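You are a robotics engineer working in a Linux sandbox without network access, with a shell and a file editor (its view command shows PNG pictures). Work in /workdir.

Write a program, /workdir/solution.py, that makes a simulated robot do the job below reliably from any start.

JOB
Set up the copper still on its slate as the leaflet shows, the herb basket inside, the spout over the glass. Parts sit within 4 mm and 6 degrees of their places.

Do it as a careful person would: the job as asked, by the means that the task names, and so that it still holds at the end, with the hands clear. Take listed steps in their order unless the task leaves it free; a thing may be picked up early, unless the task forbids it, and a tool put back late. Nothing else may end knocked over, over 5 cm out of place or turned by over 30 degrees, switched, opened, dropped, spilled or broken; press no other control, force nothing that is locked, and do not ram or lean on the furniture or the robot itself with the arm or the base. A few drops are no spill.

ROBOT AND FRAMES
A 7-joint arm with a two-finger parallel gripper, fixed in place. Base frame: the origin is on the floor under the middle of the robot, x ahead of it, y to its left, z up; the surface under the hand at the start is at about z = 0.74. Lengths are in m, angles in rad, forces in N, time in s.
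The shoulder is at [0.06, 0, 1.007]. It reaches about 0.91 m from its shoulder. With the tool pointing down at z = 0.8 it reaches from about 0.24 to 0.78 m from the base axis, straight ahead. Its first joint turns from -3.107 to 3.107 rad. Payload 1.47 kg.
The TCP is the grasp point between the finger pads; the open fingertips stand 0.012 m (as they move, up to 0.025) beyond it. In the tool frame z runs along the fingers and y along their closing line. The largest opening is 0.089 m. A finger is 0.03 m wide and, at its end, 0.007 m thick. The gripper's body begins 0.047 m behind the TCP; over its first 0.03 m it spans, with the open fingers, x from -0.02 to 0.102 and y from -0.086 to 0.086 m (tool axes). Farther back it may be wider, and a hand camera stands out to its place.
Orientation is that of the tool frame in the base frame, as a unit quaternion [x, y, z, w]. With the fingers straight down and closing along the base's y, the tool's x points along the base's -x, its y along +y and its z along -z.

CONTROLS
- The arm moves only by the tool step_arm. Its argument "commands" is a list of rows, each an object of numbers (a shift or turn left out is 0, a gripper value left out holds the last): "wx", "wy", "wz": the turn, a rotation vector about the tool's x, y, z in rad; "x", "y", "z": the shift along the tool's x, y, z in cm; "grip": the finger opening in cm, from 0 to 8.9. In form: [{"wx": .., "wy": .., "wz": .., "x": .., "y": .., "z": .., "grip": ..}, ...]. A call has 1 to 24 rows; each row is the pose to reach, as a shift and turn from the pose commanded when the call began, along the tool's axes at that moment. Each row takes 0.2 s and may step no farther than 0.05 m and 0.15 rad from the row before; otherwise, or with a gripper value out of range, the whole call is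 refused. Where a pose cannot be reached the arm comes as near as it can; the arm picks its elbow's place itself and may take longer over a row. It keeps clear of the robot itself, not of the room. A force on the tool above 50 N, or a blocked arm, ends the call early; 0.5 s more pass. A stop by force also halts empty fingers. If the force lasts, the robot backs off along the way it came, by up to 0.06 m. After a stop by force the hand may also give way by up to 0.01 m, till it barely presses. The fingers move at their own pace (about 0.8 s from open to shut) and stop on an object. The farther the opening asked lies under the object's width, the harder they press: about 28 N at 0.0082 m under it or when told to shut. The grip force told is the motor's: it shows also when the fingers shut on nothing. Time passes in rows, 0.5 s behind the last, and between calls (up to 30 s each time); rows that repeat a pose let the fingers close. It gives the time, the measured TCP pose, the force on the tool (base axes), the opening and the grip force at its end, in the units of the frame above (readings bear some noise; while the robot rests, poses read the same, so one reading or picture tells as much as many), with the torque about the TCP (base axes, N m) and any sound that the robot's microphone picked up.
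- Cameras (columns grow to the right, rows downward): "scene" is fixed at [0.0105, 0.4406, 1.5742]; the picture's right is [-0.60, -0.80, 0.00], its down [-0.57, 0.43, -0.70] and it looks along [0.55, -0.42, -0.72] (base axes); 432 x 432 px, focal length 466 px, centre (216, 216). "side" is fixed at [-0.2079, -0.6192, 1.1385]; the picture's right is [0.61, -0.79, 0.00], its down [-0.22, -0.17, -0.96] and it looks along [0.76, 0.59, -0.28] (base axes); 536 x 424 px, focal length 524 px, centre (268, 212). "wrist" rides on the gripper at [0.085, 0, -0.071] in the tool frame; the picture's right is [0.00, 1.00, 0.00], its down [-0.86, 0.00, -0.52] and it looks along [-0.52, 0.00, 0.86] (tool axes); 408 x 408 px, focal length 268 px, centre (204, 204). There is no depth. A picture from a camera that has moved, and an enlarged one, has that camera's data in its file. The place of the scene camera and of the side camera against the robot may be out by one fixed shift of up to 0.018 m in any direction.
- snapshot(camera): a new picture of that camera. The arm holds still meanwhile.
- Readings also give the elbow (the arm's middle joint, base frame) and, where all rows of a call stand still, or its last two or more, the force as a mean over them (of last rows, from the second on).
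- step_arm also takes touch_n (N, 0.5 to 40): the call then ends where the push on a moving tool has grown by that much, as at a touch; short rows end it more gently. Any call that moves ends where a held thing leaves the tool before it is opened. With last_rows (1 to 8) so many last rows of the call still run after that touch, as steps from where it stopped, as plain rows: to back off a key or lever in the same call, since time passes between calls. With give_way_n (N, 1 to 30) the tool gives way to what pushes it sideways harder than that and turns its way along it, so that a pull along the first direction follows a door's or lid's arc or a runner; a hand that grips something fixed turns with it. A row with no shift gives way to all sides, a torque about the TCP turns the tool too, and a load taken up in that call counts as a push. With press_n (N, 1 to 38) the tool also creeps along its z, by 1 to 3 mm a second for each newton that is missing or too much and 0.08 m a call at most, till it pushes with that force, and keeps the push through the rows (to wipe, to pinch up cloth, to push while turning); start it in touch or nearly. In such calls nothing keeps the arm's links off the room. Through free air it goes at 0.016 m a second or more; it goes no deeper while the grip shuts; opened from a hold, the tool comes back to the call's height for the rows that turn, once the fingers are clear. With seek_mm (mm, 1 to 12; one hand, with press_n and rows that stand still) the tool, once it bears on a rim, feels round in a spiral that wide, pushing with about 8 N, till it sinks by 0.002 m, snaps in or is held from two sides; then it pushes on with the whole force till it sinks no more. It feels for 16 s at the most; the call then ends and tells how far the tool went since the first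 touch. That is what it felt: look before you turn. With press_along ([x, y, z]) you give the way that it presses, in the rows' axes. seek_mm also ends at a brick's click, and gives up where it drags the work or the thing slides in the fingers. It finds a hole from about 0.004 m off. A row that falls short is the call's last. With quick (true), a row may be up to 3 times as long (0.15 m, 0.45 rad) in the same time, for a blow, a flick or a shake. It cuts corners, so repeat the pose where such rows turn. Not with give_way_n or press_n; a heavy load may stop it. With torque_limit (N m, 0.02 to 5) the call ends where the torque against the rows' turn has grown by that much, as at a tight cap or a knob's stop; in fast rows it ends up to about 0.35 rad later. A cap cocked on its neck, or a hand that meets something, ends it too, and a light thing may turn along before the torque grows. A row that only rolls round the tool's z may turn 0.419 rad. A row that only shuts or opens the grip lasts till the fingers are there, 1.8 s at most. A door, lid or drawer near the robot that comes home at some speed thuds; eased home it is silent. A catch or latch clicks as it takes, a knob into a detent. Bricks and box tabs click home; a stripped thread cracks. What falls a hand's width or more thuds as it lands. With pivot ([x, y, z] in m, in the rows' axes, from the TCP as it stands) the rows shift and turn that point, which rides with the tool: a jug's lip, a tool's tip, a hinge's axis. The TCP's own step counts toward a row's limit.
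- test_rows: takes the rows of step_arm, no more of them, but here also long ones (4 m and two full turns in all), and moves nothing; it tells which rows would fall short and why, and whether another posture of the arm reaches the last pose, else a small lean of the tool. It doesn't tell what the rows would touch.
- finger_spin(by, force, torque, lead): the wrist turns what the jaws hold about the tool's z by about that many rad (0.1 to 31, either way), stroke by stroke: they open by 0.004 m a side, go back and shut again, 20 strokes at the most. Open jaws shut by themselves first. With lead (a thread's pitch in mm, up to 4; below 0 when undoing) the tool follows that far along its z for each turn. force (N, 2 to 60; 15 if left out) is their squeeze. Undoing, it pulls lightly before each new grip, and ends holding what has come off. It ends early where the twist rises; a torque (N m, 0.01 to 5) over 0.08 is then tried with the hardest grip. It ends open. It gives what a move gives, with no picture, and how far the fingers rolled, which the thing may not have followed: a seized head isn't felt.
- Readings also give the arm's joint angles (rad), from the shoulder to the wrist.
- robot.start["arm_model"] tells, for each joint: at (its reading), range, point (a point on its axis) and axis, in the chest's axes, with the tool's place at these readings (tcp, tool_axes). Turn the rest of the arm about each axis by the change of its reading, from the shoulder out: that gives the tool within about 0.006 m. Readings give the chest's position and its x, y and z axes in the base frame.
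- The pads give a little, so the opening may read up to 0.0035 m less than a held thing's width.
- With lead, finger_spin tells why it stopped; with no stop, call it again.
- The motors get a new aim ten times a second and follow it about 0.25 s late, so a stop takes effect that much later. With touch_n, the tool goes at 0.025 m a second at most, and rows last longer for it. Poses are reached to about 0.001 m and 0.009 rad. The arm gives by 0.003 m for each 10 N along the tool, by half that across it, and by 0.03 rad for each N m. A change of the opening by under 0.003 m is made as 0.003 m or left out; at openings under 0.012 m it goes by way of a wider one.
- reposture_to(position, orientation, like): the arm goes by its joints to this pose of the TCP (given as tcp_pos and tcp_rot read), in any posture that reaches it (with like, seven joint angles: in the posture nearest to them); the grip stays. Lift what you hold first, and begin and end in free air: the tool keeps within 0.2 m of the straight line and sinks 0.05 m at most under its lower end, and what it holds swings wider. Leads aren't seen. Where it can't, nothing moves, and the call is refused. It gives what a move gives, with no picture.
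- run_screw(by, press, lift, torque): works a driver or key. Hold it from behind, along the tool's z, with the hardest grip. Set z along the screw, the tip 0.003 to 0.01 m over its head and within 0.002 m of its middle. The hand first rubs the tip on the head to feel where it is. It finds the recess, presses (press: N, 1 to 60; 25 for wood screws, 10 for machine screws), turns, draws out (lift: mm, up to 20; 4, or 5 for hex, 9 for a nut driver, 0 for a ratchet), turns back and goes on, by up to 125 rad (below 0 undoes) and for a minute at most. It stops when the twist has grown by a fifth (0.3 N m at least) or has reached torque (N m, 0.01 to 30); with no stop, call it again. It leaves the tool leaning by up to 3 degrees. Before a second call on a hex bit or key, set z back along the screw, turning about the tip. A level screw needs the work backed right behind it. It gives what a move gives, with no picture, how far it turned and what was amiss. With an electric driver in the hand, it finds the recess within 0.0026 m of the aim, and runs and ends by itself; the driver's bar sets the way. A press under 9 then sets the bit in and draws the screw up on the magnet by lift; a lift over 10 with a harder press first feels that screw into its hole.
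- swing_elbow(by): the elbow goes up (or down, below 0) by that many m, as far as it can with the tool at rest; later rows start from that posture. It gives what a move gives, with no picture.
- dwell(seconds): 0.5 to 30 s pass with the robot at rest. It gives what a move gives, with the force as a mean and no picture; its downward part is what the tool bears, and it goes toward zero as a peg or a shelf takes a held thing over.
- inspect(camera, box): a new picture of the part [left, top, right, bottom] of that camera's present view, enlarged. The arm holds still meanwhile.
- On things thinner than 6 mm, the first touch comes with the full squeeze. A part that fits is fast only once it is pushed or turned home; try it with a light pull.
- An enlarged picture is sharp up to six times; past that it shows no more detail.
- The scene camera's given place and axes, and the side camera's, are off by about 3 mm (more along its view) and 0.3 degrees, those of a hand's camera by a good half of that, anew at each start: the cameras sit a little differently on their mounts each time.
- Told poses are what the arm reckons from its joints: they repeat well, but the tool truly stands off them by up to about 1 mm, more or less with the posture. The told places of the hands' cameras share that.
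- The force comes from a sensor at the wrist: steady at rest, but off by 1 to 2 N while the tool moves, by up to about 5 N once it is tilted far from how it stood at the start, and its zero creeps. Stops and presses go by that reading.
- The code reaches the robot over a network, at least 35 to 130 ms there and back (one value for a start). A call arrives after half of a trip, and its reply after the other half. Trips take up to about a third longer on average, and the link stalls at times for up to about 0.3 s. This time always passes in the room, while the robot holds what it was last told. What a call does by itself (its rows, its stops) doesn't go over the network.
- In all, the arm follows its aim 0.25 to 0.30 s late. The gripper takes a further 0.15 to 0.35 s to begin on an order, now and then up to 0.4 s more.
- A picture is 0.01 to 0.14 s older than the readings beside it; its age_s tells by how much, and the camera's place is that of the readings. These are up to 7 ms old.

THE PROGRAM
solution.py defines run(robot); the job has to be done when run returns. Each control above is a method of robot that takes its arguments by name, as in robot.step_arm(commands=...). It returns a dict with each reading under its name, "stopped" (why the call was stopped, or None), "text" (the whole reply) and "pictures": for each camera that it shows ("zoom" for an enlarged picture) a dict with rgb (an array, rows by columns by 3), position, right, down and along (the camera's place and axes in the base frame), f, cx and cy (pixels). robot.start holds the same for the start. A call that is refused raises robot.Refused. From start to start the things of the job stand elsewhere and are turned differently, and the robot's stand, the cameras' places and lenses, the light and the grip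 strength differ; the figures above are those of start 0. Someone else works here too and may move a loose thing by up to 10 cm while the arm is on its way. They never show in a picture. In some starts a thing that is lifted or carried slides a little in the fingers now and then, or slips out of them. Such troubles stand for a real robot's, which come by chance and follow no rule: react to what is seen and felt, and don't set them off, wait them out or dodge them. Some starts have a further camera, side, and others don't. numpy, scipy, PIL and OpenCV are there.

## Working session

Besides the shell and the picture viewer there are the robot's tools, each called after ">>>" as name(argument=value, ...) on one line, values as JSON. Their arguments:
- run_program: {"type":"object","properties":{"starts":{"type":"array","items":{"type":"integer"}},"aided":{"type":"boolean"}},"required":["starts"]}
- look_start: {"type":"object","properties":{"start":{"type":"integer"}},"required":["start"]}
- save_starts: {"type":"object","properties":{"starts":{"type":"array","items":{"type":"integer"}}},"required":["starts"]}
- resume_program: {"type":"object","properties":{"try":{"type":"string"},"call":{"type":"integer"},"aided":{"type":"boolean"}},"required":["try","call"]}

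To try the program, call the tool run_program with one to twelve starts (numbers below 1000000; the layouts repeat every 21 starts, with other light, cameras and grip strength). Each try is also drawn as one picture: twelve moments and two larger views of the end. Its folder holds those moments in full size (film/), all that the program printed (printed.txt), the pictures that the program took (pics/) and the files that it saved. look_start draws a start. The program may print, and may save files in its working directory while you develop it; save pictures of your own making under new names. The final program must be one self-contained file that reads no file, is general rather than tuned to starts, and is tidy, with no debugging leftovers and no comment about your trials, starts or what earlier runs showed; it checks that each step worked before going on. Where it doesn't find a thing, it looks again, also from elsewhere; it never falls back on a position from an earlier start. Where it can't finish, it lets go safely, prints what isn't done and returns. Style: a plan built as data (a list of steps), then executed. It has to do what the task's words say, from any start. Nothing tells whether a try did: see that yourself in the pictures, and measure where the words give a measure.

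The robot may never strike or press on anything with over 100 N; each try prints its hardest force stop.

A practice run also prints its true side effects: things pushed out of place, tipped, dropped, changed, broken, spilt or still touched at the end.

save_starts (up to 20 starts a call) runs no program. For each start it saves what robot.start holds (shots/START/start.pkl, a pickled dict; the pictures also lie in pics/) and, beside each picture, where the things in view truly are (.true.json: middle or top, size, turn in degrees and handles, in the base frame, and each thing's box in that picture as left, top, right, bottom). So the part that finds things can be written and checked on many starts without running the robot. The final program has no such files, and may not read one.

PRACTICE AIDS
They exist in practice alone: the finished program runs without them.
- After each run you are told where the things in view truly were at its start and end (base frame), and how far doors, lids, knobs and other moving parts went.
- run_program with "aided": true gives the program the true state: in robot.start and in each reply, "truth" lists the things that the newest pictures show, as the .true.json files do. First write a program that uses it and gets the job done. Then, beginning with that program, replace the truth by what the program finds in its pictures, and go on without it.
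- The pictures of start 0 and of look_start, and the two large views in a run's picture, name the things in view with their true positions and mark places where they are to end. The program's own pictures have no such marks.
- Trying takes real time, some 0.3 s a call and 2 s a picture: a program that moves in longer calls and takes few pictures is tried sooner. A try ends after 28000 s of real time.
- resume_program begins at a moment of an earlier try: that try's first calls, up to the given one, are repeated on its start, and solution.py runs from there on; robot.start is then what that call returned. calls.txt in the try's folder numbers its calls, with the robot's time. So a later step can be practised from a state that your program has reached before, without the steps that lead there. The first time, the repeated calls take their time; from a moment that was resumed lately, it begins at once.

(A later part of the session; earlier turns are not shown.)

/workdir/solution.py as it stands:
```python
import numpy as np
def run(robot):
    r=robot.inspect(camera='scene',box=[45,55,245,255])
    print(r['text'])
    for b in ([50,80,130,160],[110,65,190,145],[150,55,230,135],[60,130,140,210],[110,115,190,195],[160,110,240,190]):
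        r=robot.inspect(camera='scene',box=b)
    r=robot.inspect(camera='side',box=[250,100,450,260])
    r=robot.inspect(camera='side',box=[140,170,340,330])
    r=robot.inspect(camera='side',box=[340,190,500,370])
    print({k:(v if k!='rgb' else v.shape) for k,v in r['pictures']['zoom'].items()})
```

View /workdir/pics/all_scene.png

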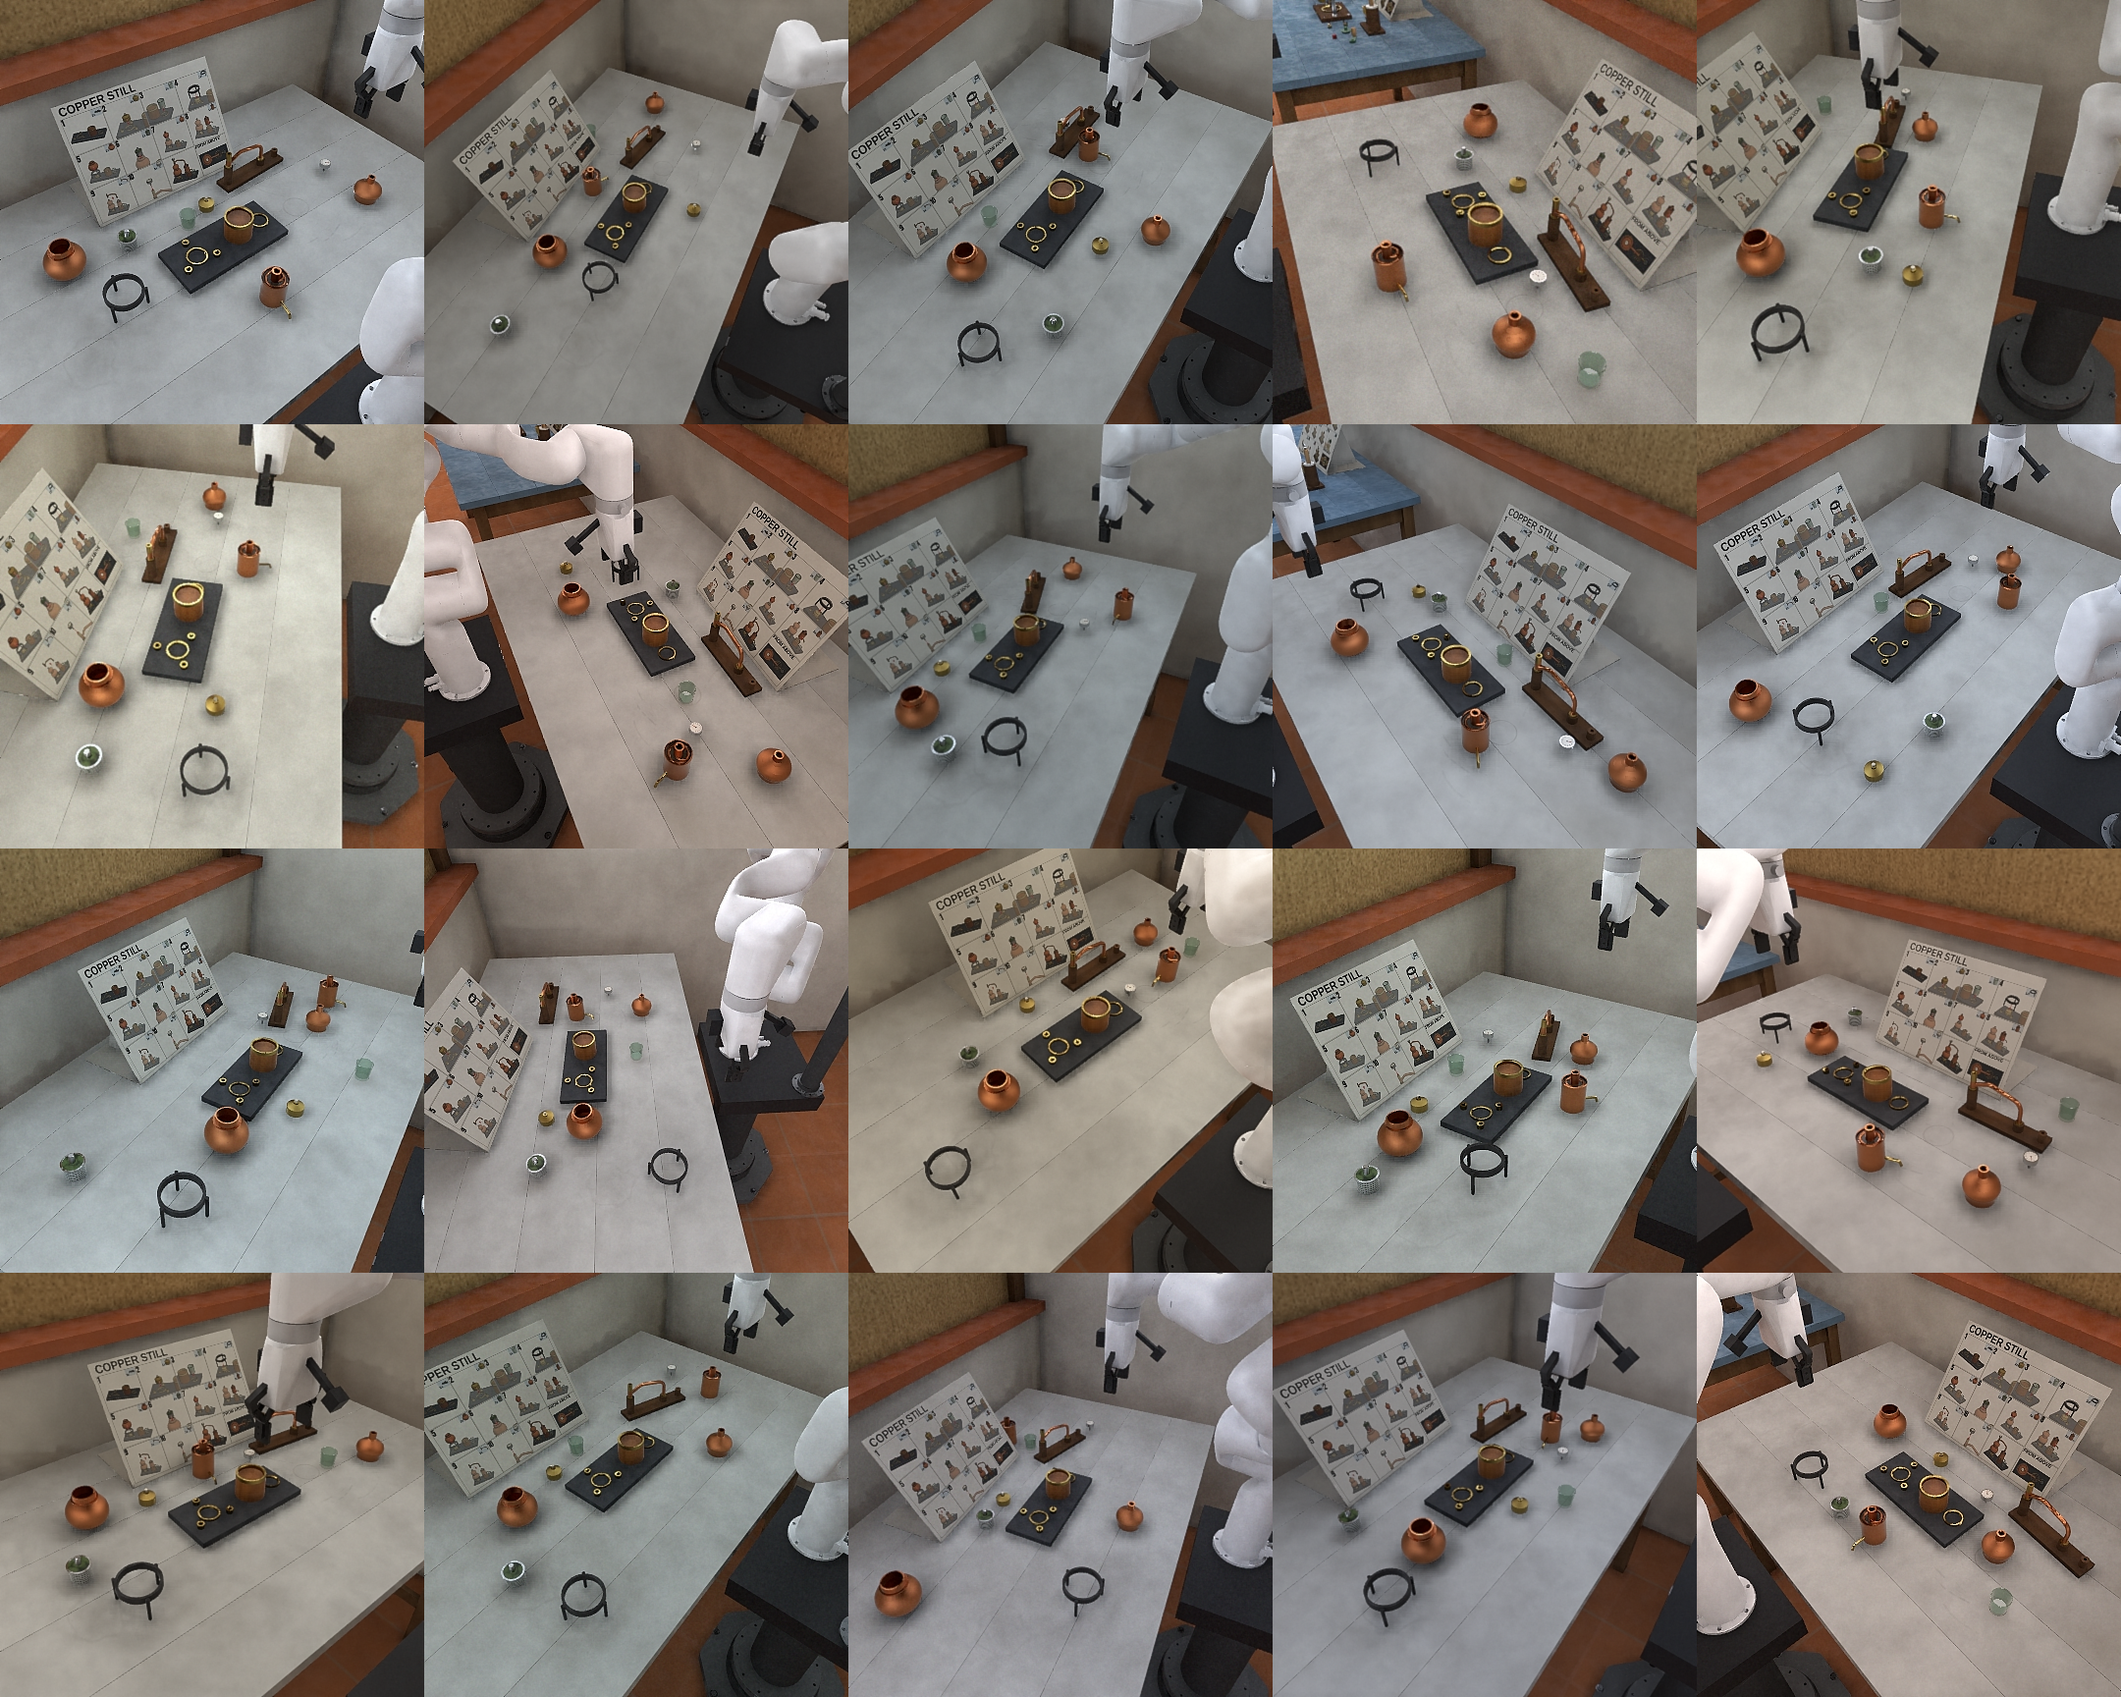

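```bash
cd /workdir; ls runs/002_start0 runs/002_start0/pics; cat runs/002_start0/calls.txt; python3 - <<'E'
from PIL import Image
import glob
fs=sorted(glob.glob('/workdir/runs/002_start0/pics/*zoom*.png'))
print(fs)
ims=[Image.open(f) for f in fs[1:7]]
M=Image.new('RGB',(432*3,432*2))
for k,i in enumerate(ims): M.paste(i,(k%3*432,k//3*432))
M.resize((432*3*3//2,432*3),Image.LANCZOS).save('/workdir/pics/leaf.png')
ims=[Image.open(f) for f in fs[7:]]
M=Image.new('RGB',(536*3,424))
for k,i in enumerate(ims): M.paste(i,(k%3*536,0))
M.save('/workdir/pics/leaf2.png')
E
```

```text
runs/002_start0:
calls.txt
film
film.png
pics
printed.txt
solution.py

runs/002_start0/pics:
000_scene.json
000_scene.png
000_side.json
000_side.png
000_wrist.json
000_wrist.png
001_zoom.json
001_zoom.png
002_zoom.json
002_zoom.png
003_zoom.json
003_zoom.png
004_zoom.json
004_zoom.png
005_zoom.json
005_zoom.png
006_zoom.json
006_zoom.png
007_zoom.json
007_zoom.png
008_zoom.json
008_zoom.png
009_zoom.json
009_zoom.png
010_zoom.json
010_zoom.png
1 0.1 s inspect
2 0.1 s inspect
3 0.2 s inspect
4 0.2 s inspect
5 0.3 s inspect
6 0.4 s inspect
7 0.4 s inspect
8 0.5 s inspect
9 0.6 s inspect
10 0.6 s inspect
['/workdir/runs/002_start0/pics/001_zoom.png', '/workdir/runs/002_start0/pics/002_zoom.png', '/workdir/runs/002_start0/pics/003_zoom.png', '/workdir/runs/002_start0/pics/004_zoom.png', '/workdir/runs/002_start0/pics/005_zoom.png', '/workdir/runs/002_start0/pics/006_zoom.png', '/workdir/runs/002_start0/pics/007_zoom.png', '/workdir/runs/002_start0/pics/008_zoom.png', '/workdir/runs/002_start0/pics/009_zoom.png', '/workdir/runs/002_start0/pics/010_zoom.png']
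```

View /workdir/pics/leaf.png

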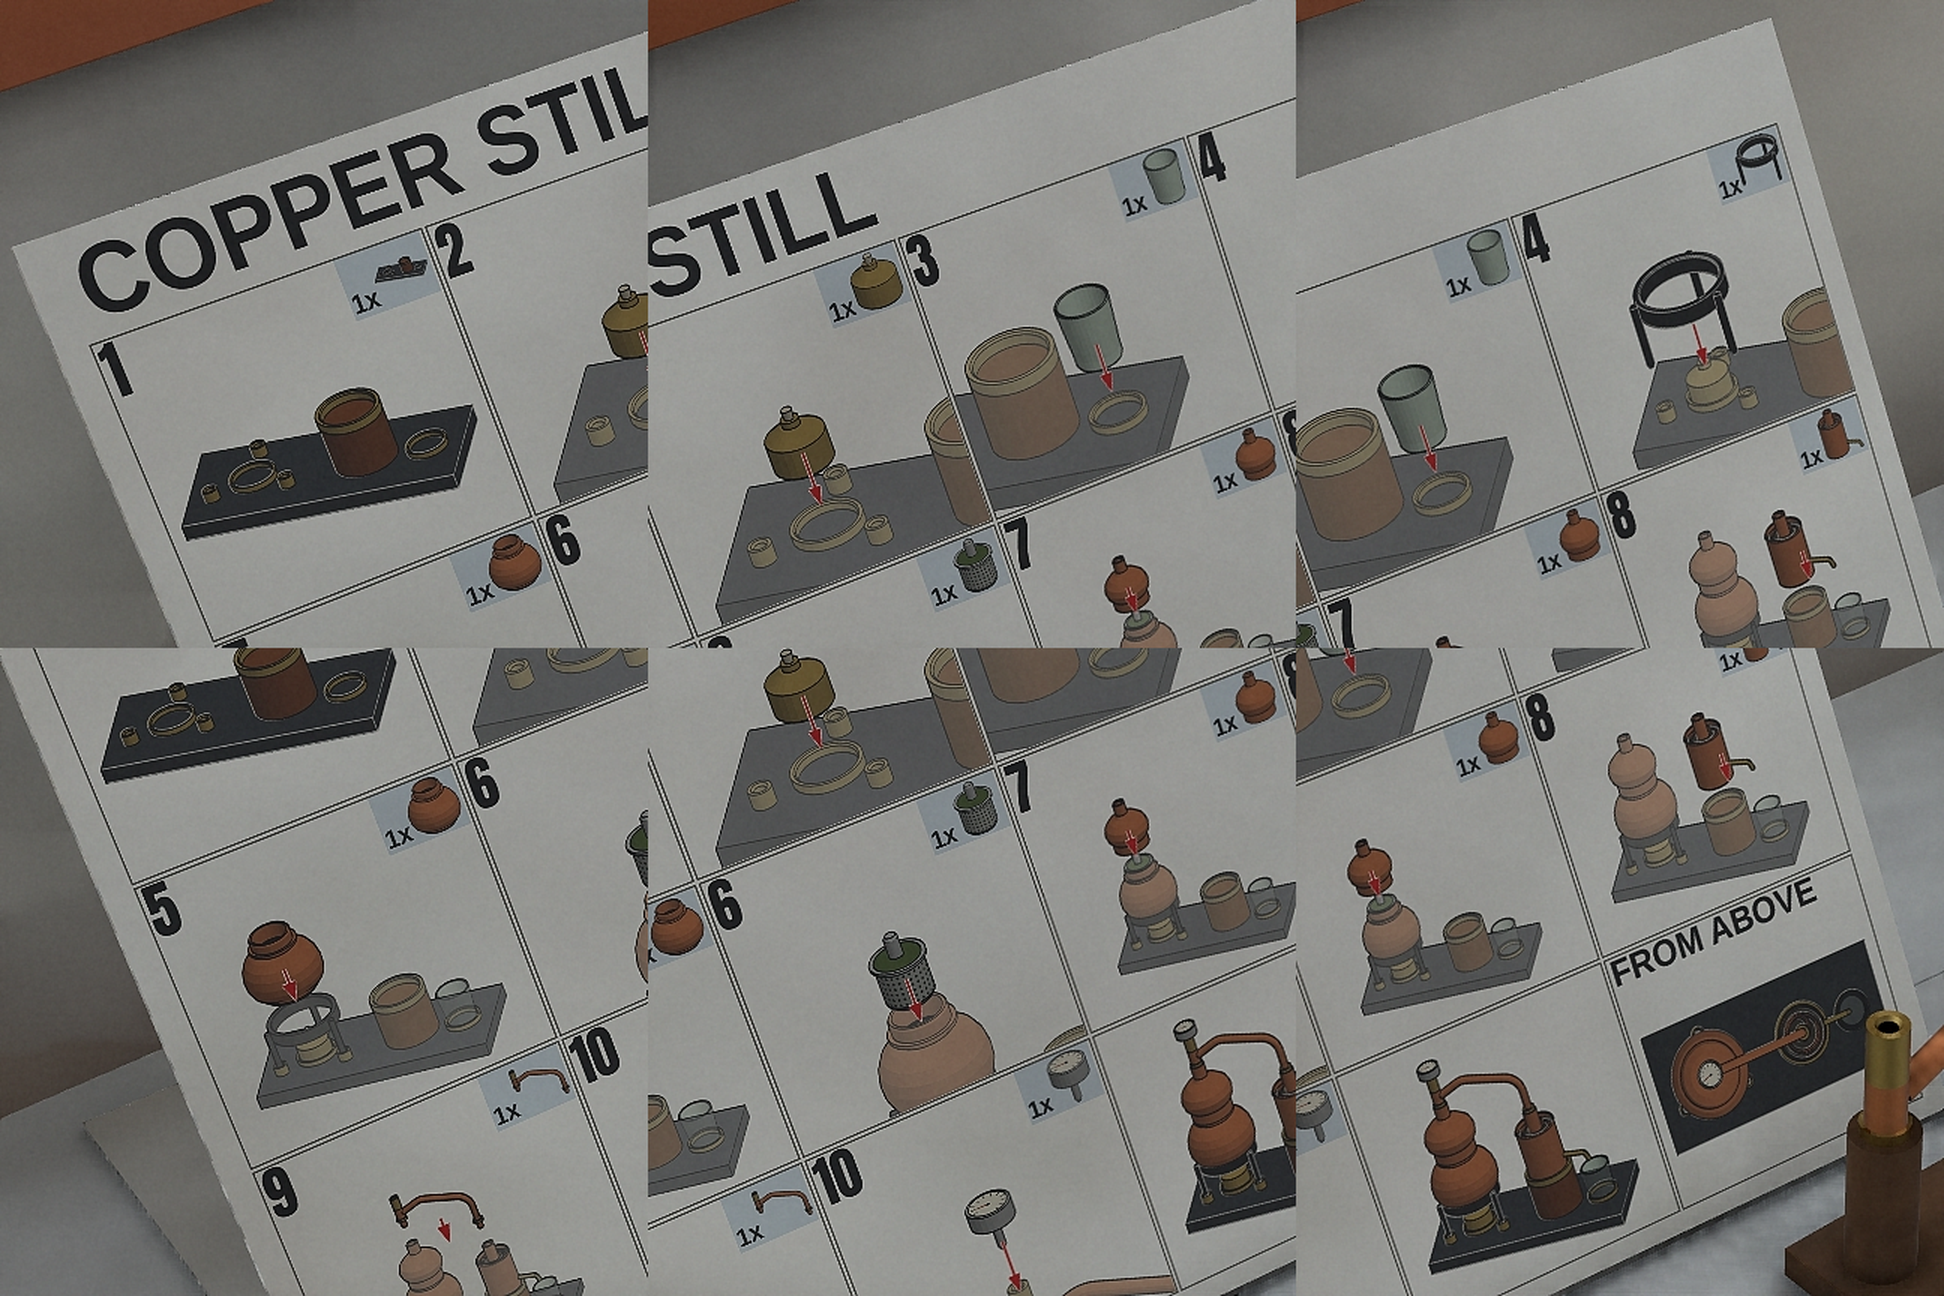

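View /workdir/pics/leaf2.png

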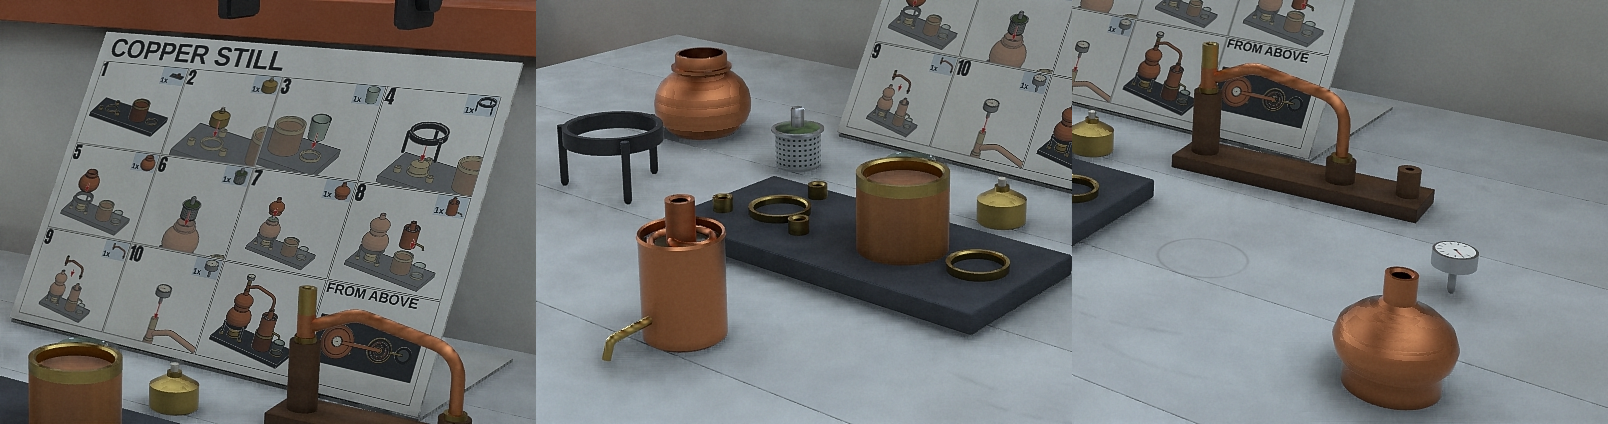

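View /workdir/runs/002_start0/film.png

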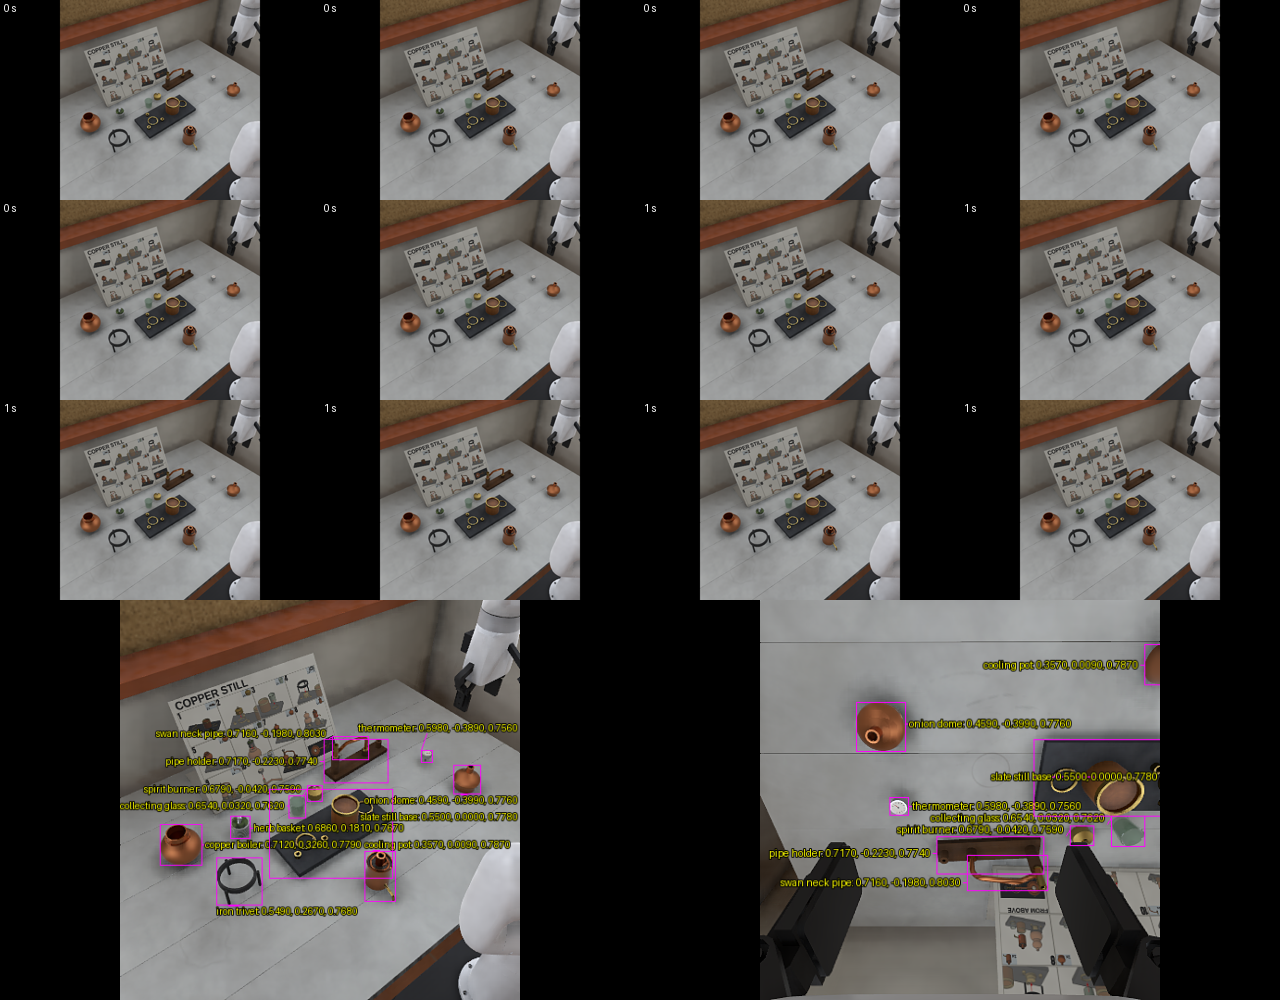

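View /workdir/pics/all_side.png

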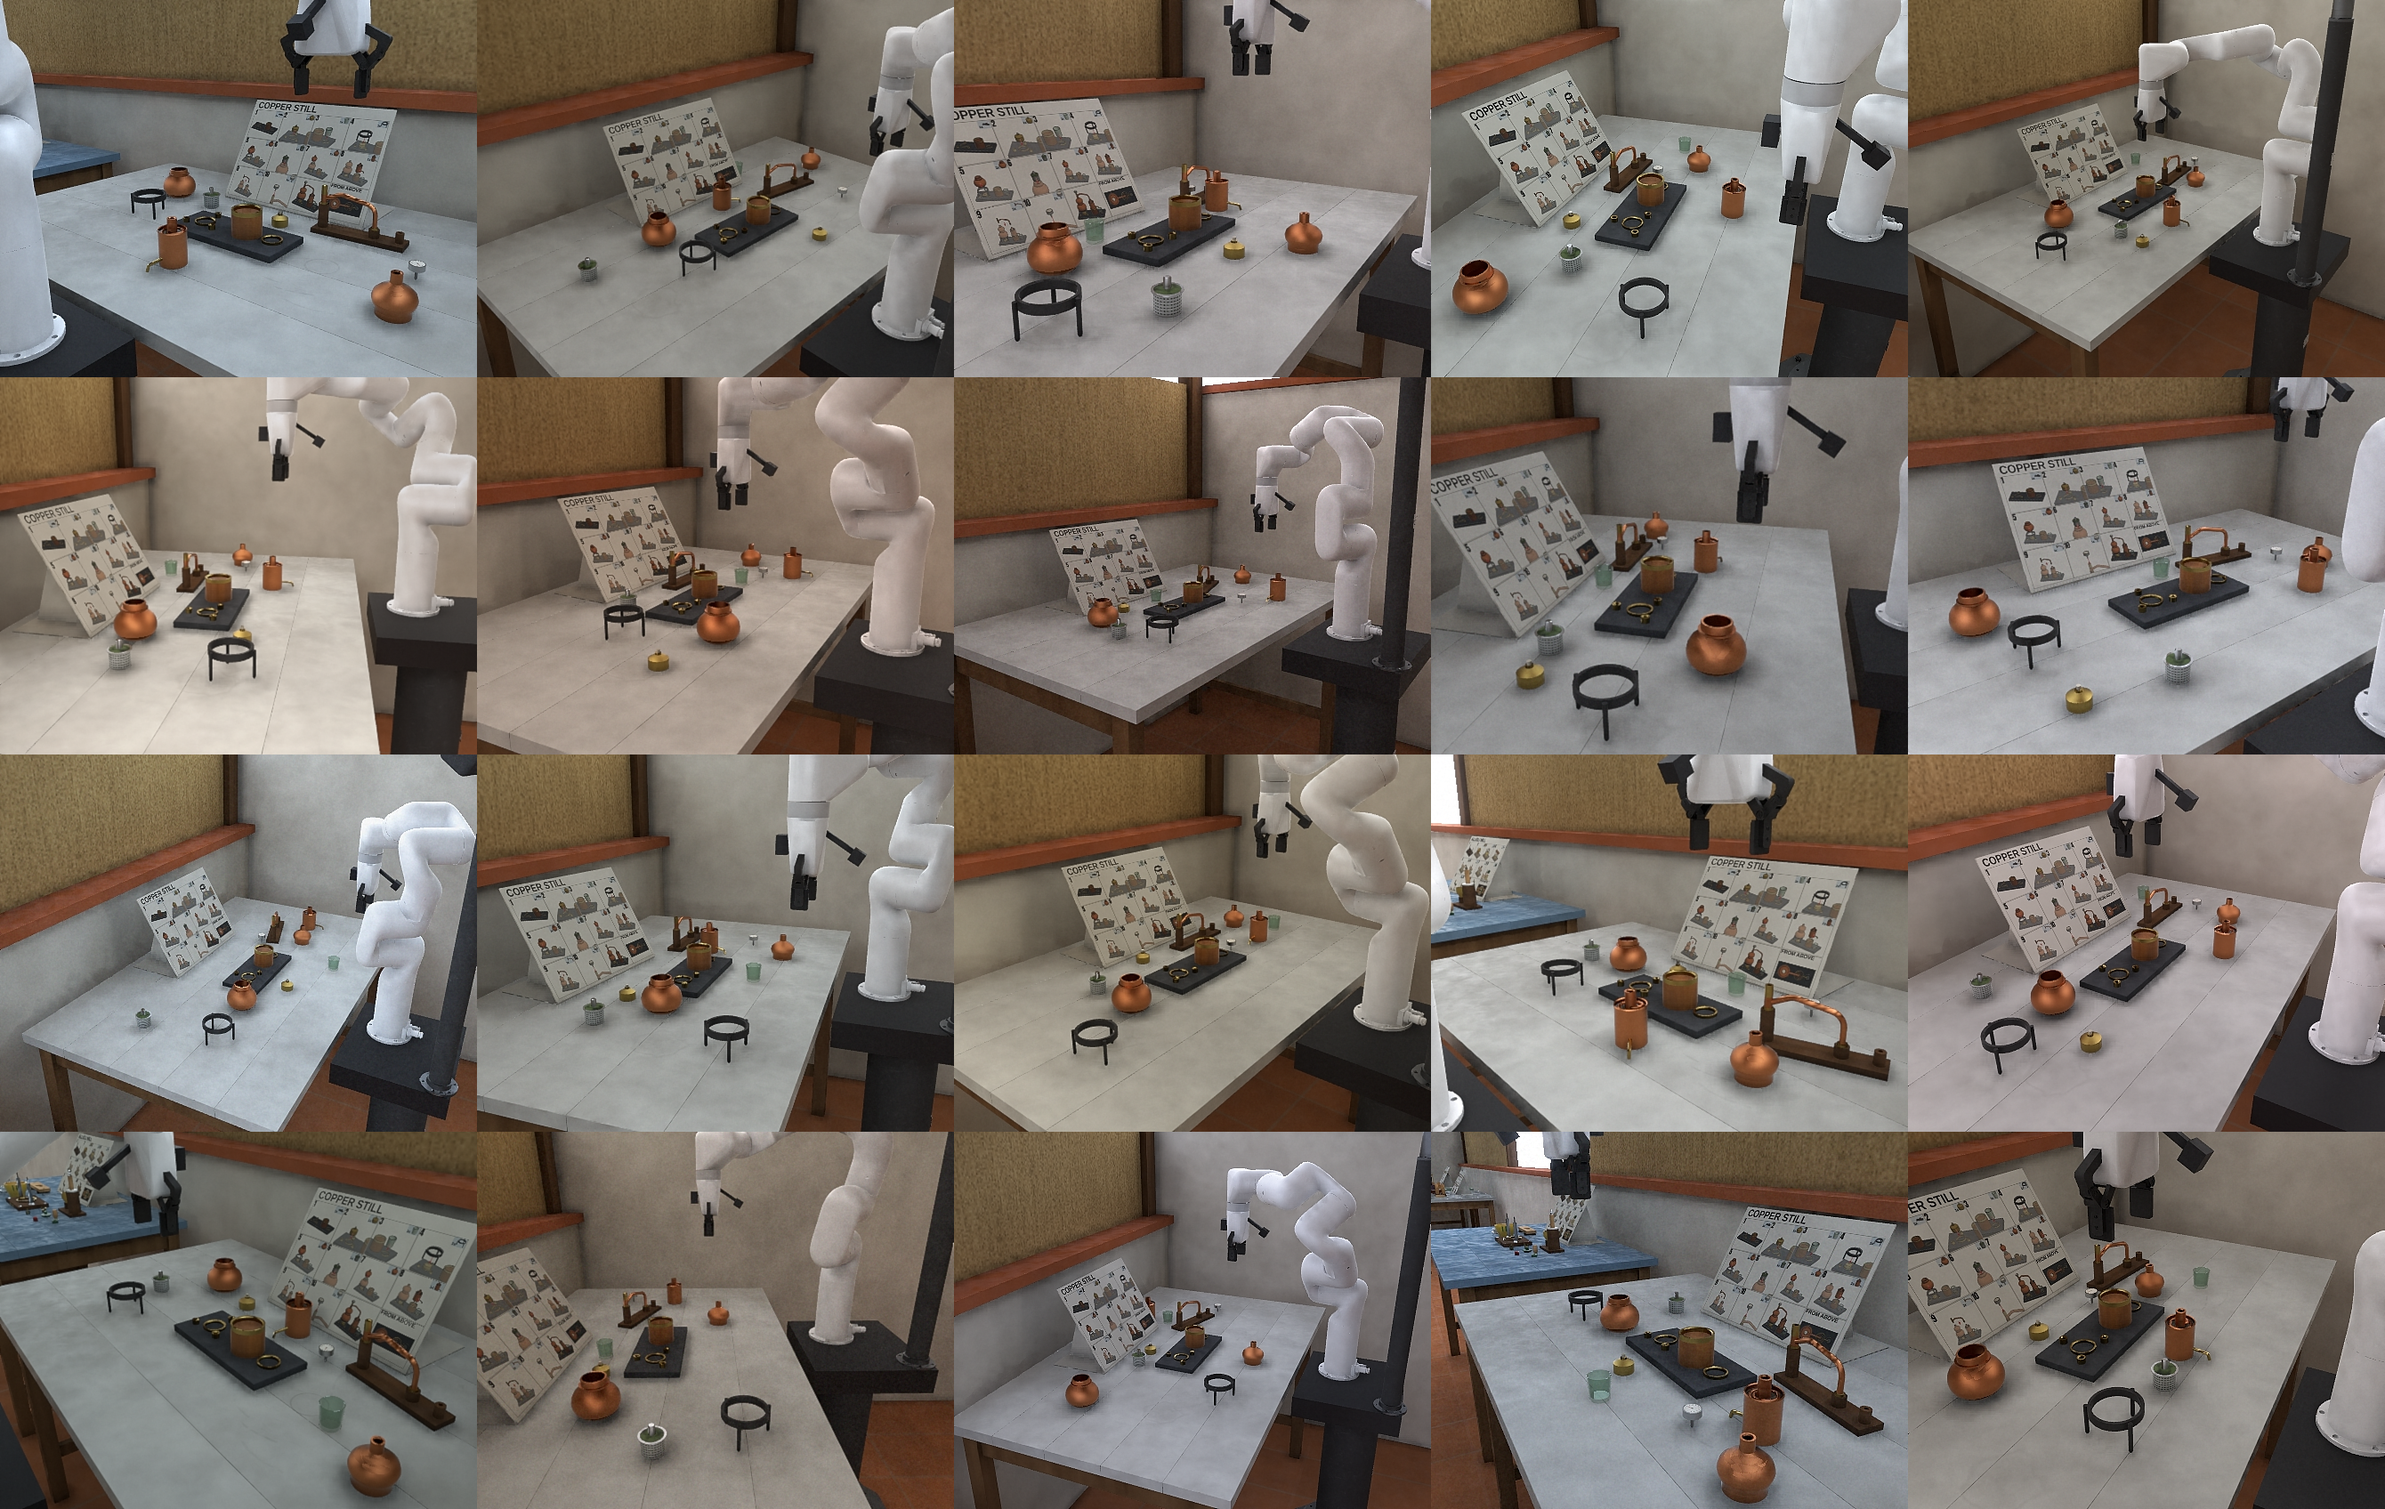

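View /workdir/pics/all_wrist.png

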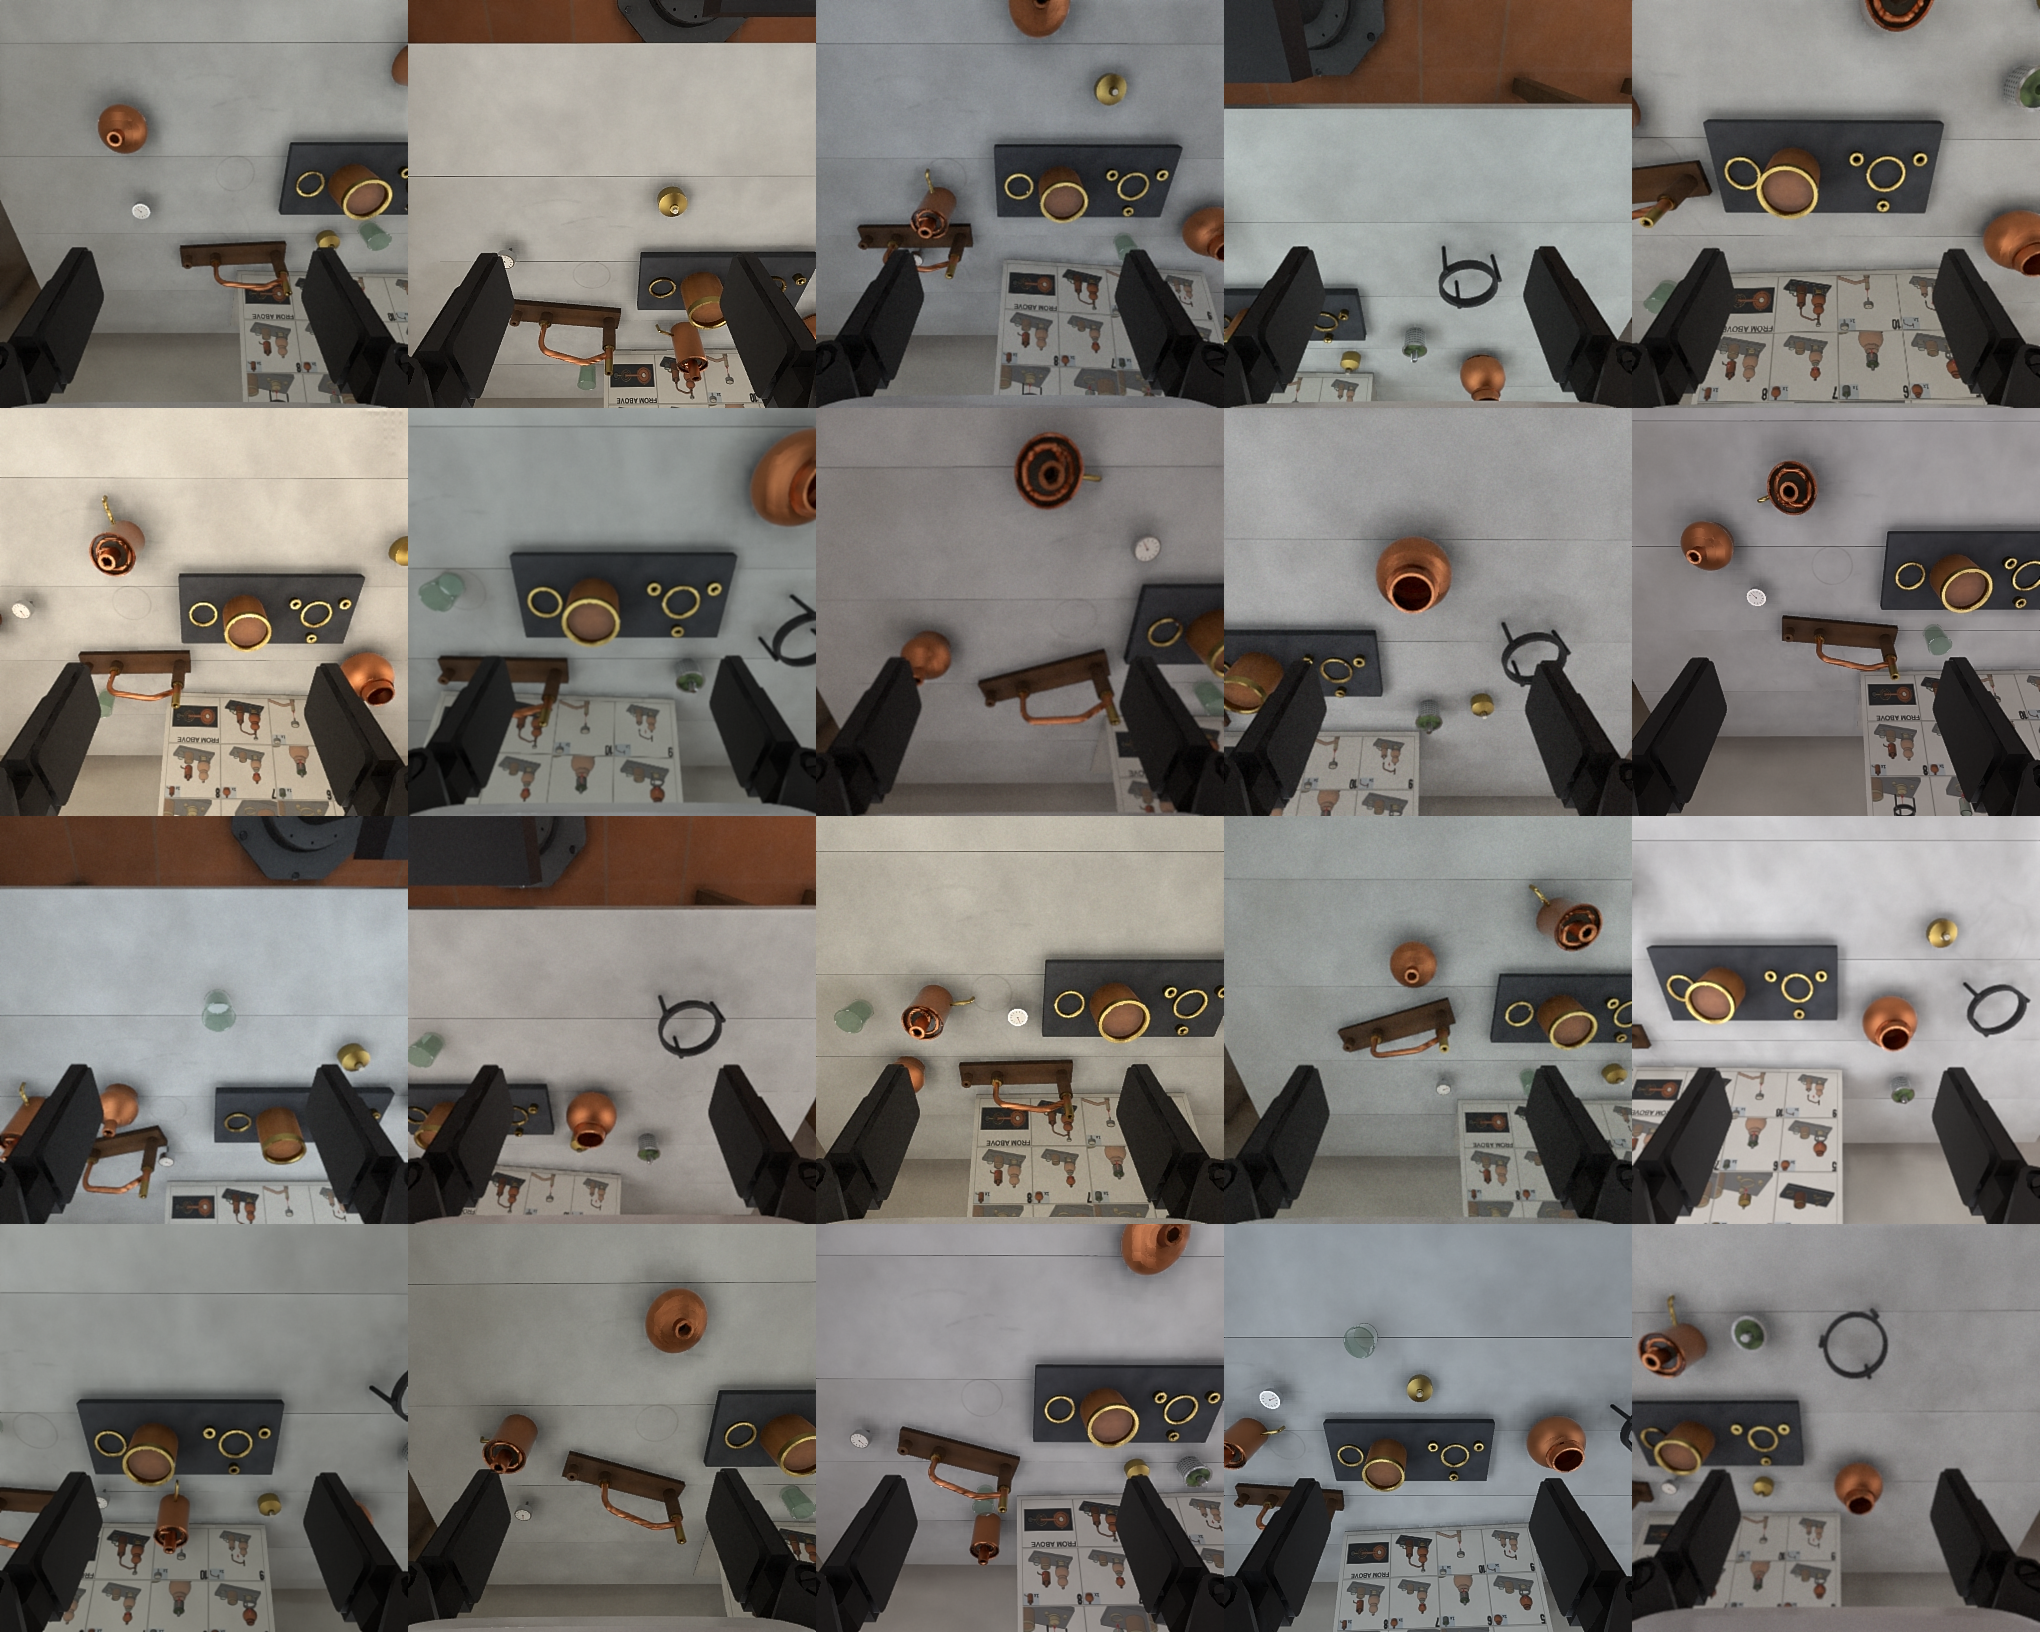

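```bash
mkdir -p /workdir/dev; cd /workdir; cat > dev/base0.py <<'E'
import numpy as np, pickle, time, os
from scipy.spatial.transform import Rotation as Rot
np.set_printoptions(precision=4,suppress=True,linewidth=200)
def Rz(a): return Rot.from_rotvec([0,0,a]).as_matrix()
def Ry(a): return Rot.from_rotvec([0,a,0]).as_matrix()
def Rx(a): return Rot.from_rotvec([a,0,0]).as_matrix()
DOWN=np.diag([-1.,1,-1])
def tool(yaw,tilt=0): return Rz(yaw)@Ry(-tilt)@DOWN
class Arm:
    def __init__(s,robot):
        s.r=robot; s.take(robot.start); s.log=[]
    def take(s,r):
        s.last=r
        if 'tcp_pos' in r:
            s.p=np.array(r['tcp_pos']); s.R=Rot.from_quat(r['tcp_rot']).as_matrix()
        return r
    def go(s,p,R=None,grip=None,step=.045,turn=.14,**kw):
        R=s.R if R is None else R
        while True:
            d=s.R.T@(np.array(p)-s.p); w=Rot.from_matrix(s.R.T@R).as_rotvec()
            n=int(max(1,np.ceil(np.linalg.norm(d)/step),np.ceil(np.linalg.norm(w)/turn)))
            rows=[]
            for i in range(1,min(n,24)+1):
                a=d*i/n*100;b=w*i/n
                row=dict(x=a[0],y=a[1],z=a[2],wx=b[0],wy=b[1],wz=b[2])
                if grip is not None: row['grip']=grip*100
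                rows.append({k:float(v) for k,v in row.items()})
            r=s.take(s.r.step_arm(commands=rows,**kw))
            if n<=24 or r['stopped']: return r
    def zoom(s,cam,pic,P,half,tag):
        d=np.array(P)-pic['position']; z=d@pic['along']
        u=pic['cx']+pic['f']*(d@pic['right'])/z; v=pic['cy']+pic['f']*(d@pic['down'])/z
        h=pic['f']*half/z
        H,W=pic['rgb'].shape[:2]
        hw=h*W/H
        u=np.clip(u,hw,W-hw); v=np.clip(v,h,H-h)
        r=s.r.inspect(camera=cam,box=[int(u-hw),int(v-h),int(u+hw),int(v+h)])
        s.log.append(dict(tag=tag,cam=cam,pic=r['pictures']['zoom'],p=s.p,R=s.R,q=s.last.get('joint angles')))
        return r
    def snap(s,cam,tag):
        r=s.r.snapshot(camera=cam)
        s.log.append(dict(tag=tag,cam=cam,pic=r['pictures'][cam],p=s.p,R=s.R,q=s.last.get('joint angles')))
        return r['pictures'][cam]
E
cat dev/base0.py > solution.py; cat >> solution.py <<'E'
def run(robot):
    A=Arm(robot)
    print(os.getcwd(), os.listdir('.'), os.path.exists('/workdir/dev/base0.py'))
    T={t['name']:t for t in robot.start['truth']} if isinstance(robot.start['truth'],list) else robot.start['truth']
    print(T)
    for n,t in T.items():
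        for cam in ('side','scene'):
            A.zoom(cam,robot.start['pictures'][cam],t['centre'],max(t['size'])*.62,n)
    for cam in ('side','scene'):
        A.zoom(cam,robot.start['pictures'][cam],A.p+[-.02,0,.07],.13,'hand')
    t0=time.time()
    r=A.go([.5,0,.95],tool(0)); print(time.time()-t0); print(r['text']); print(list(r), list(r['pictures']))
    r=A.go([.5,0,.95],tool(0)); print(r['text'])
    r=robot.dwell(seconds=1); print(r['text'])
    r=robot.snapshot(camera='wrist'); print(r['text'],list(r))
    for cam in ('side','scene'):
        A.zoom(cam,robot.start['pictures'][cam],A.p+[-.02,0,.07],.13,'hand')
    r=robot.test_rows(commands=[dict(x=-40,z=15)]); print(r)
    for n,t in T.items():
        c=np.array(t['centre'])
        if n=='pipe holder': continue
        r=A.go([*A.p[:2],.95]); 
        r=A.go([min(c[0],.7),c[1],.95],tool(0))
        r=A.go([min(c[0],.7),c[1],t['foot_top_z'][1]+.05],tool(0)); print(n,r['stopped'],A.p,r['tcp_rot'],r['wrist_force'])
        pic=A.snap('wrist',n)
        A.zoom('wrist',pic,c,max(t['size'])*.62,n)
    pickle.dump(A.log,open('log.pkl','wb'))
E
```

```text
(no output)
```

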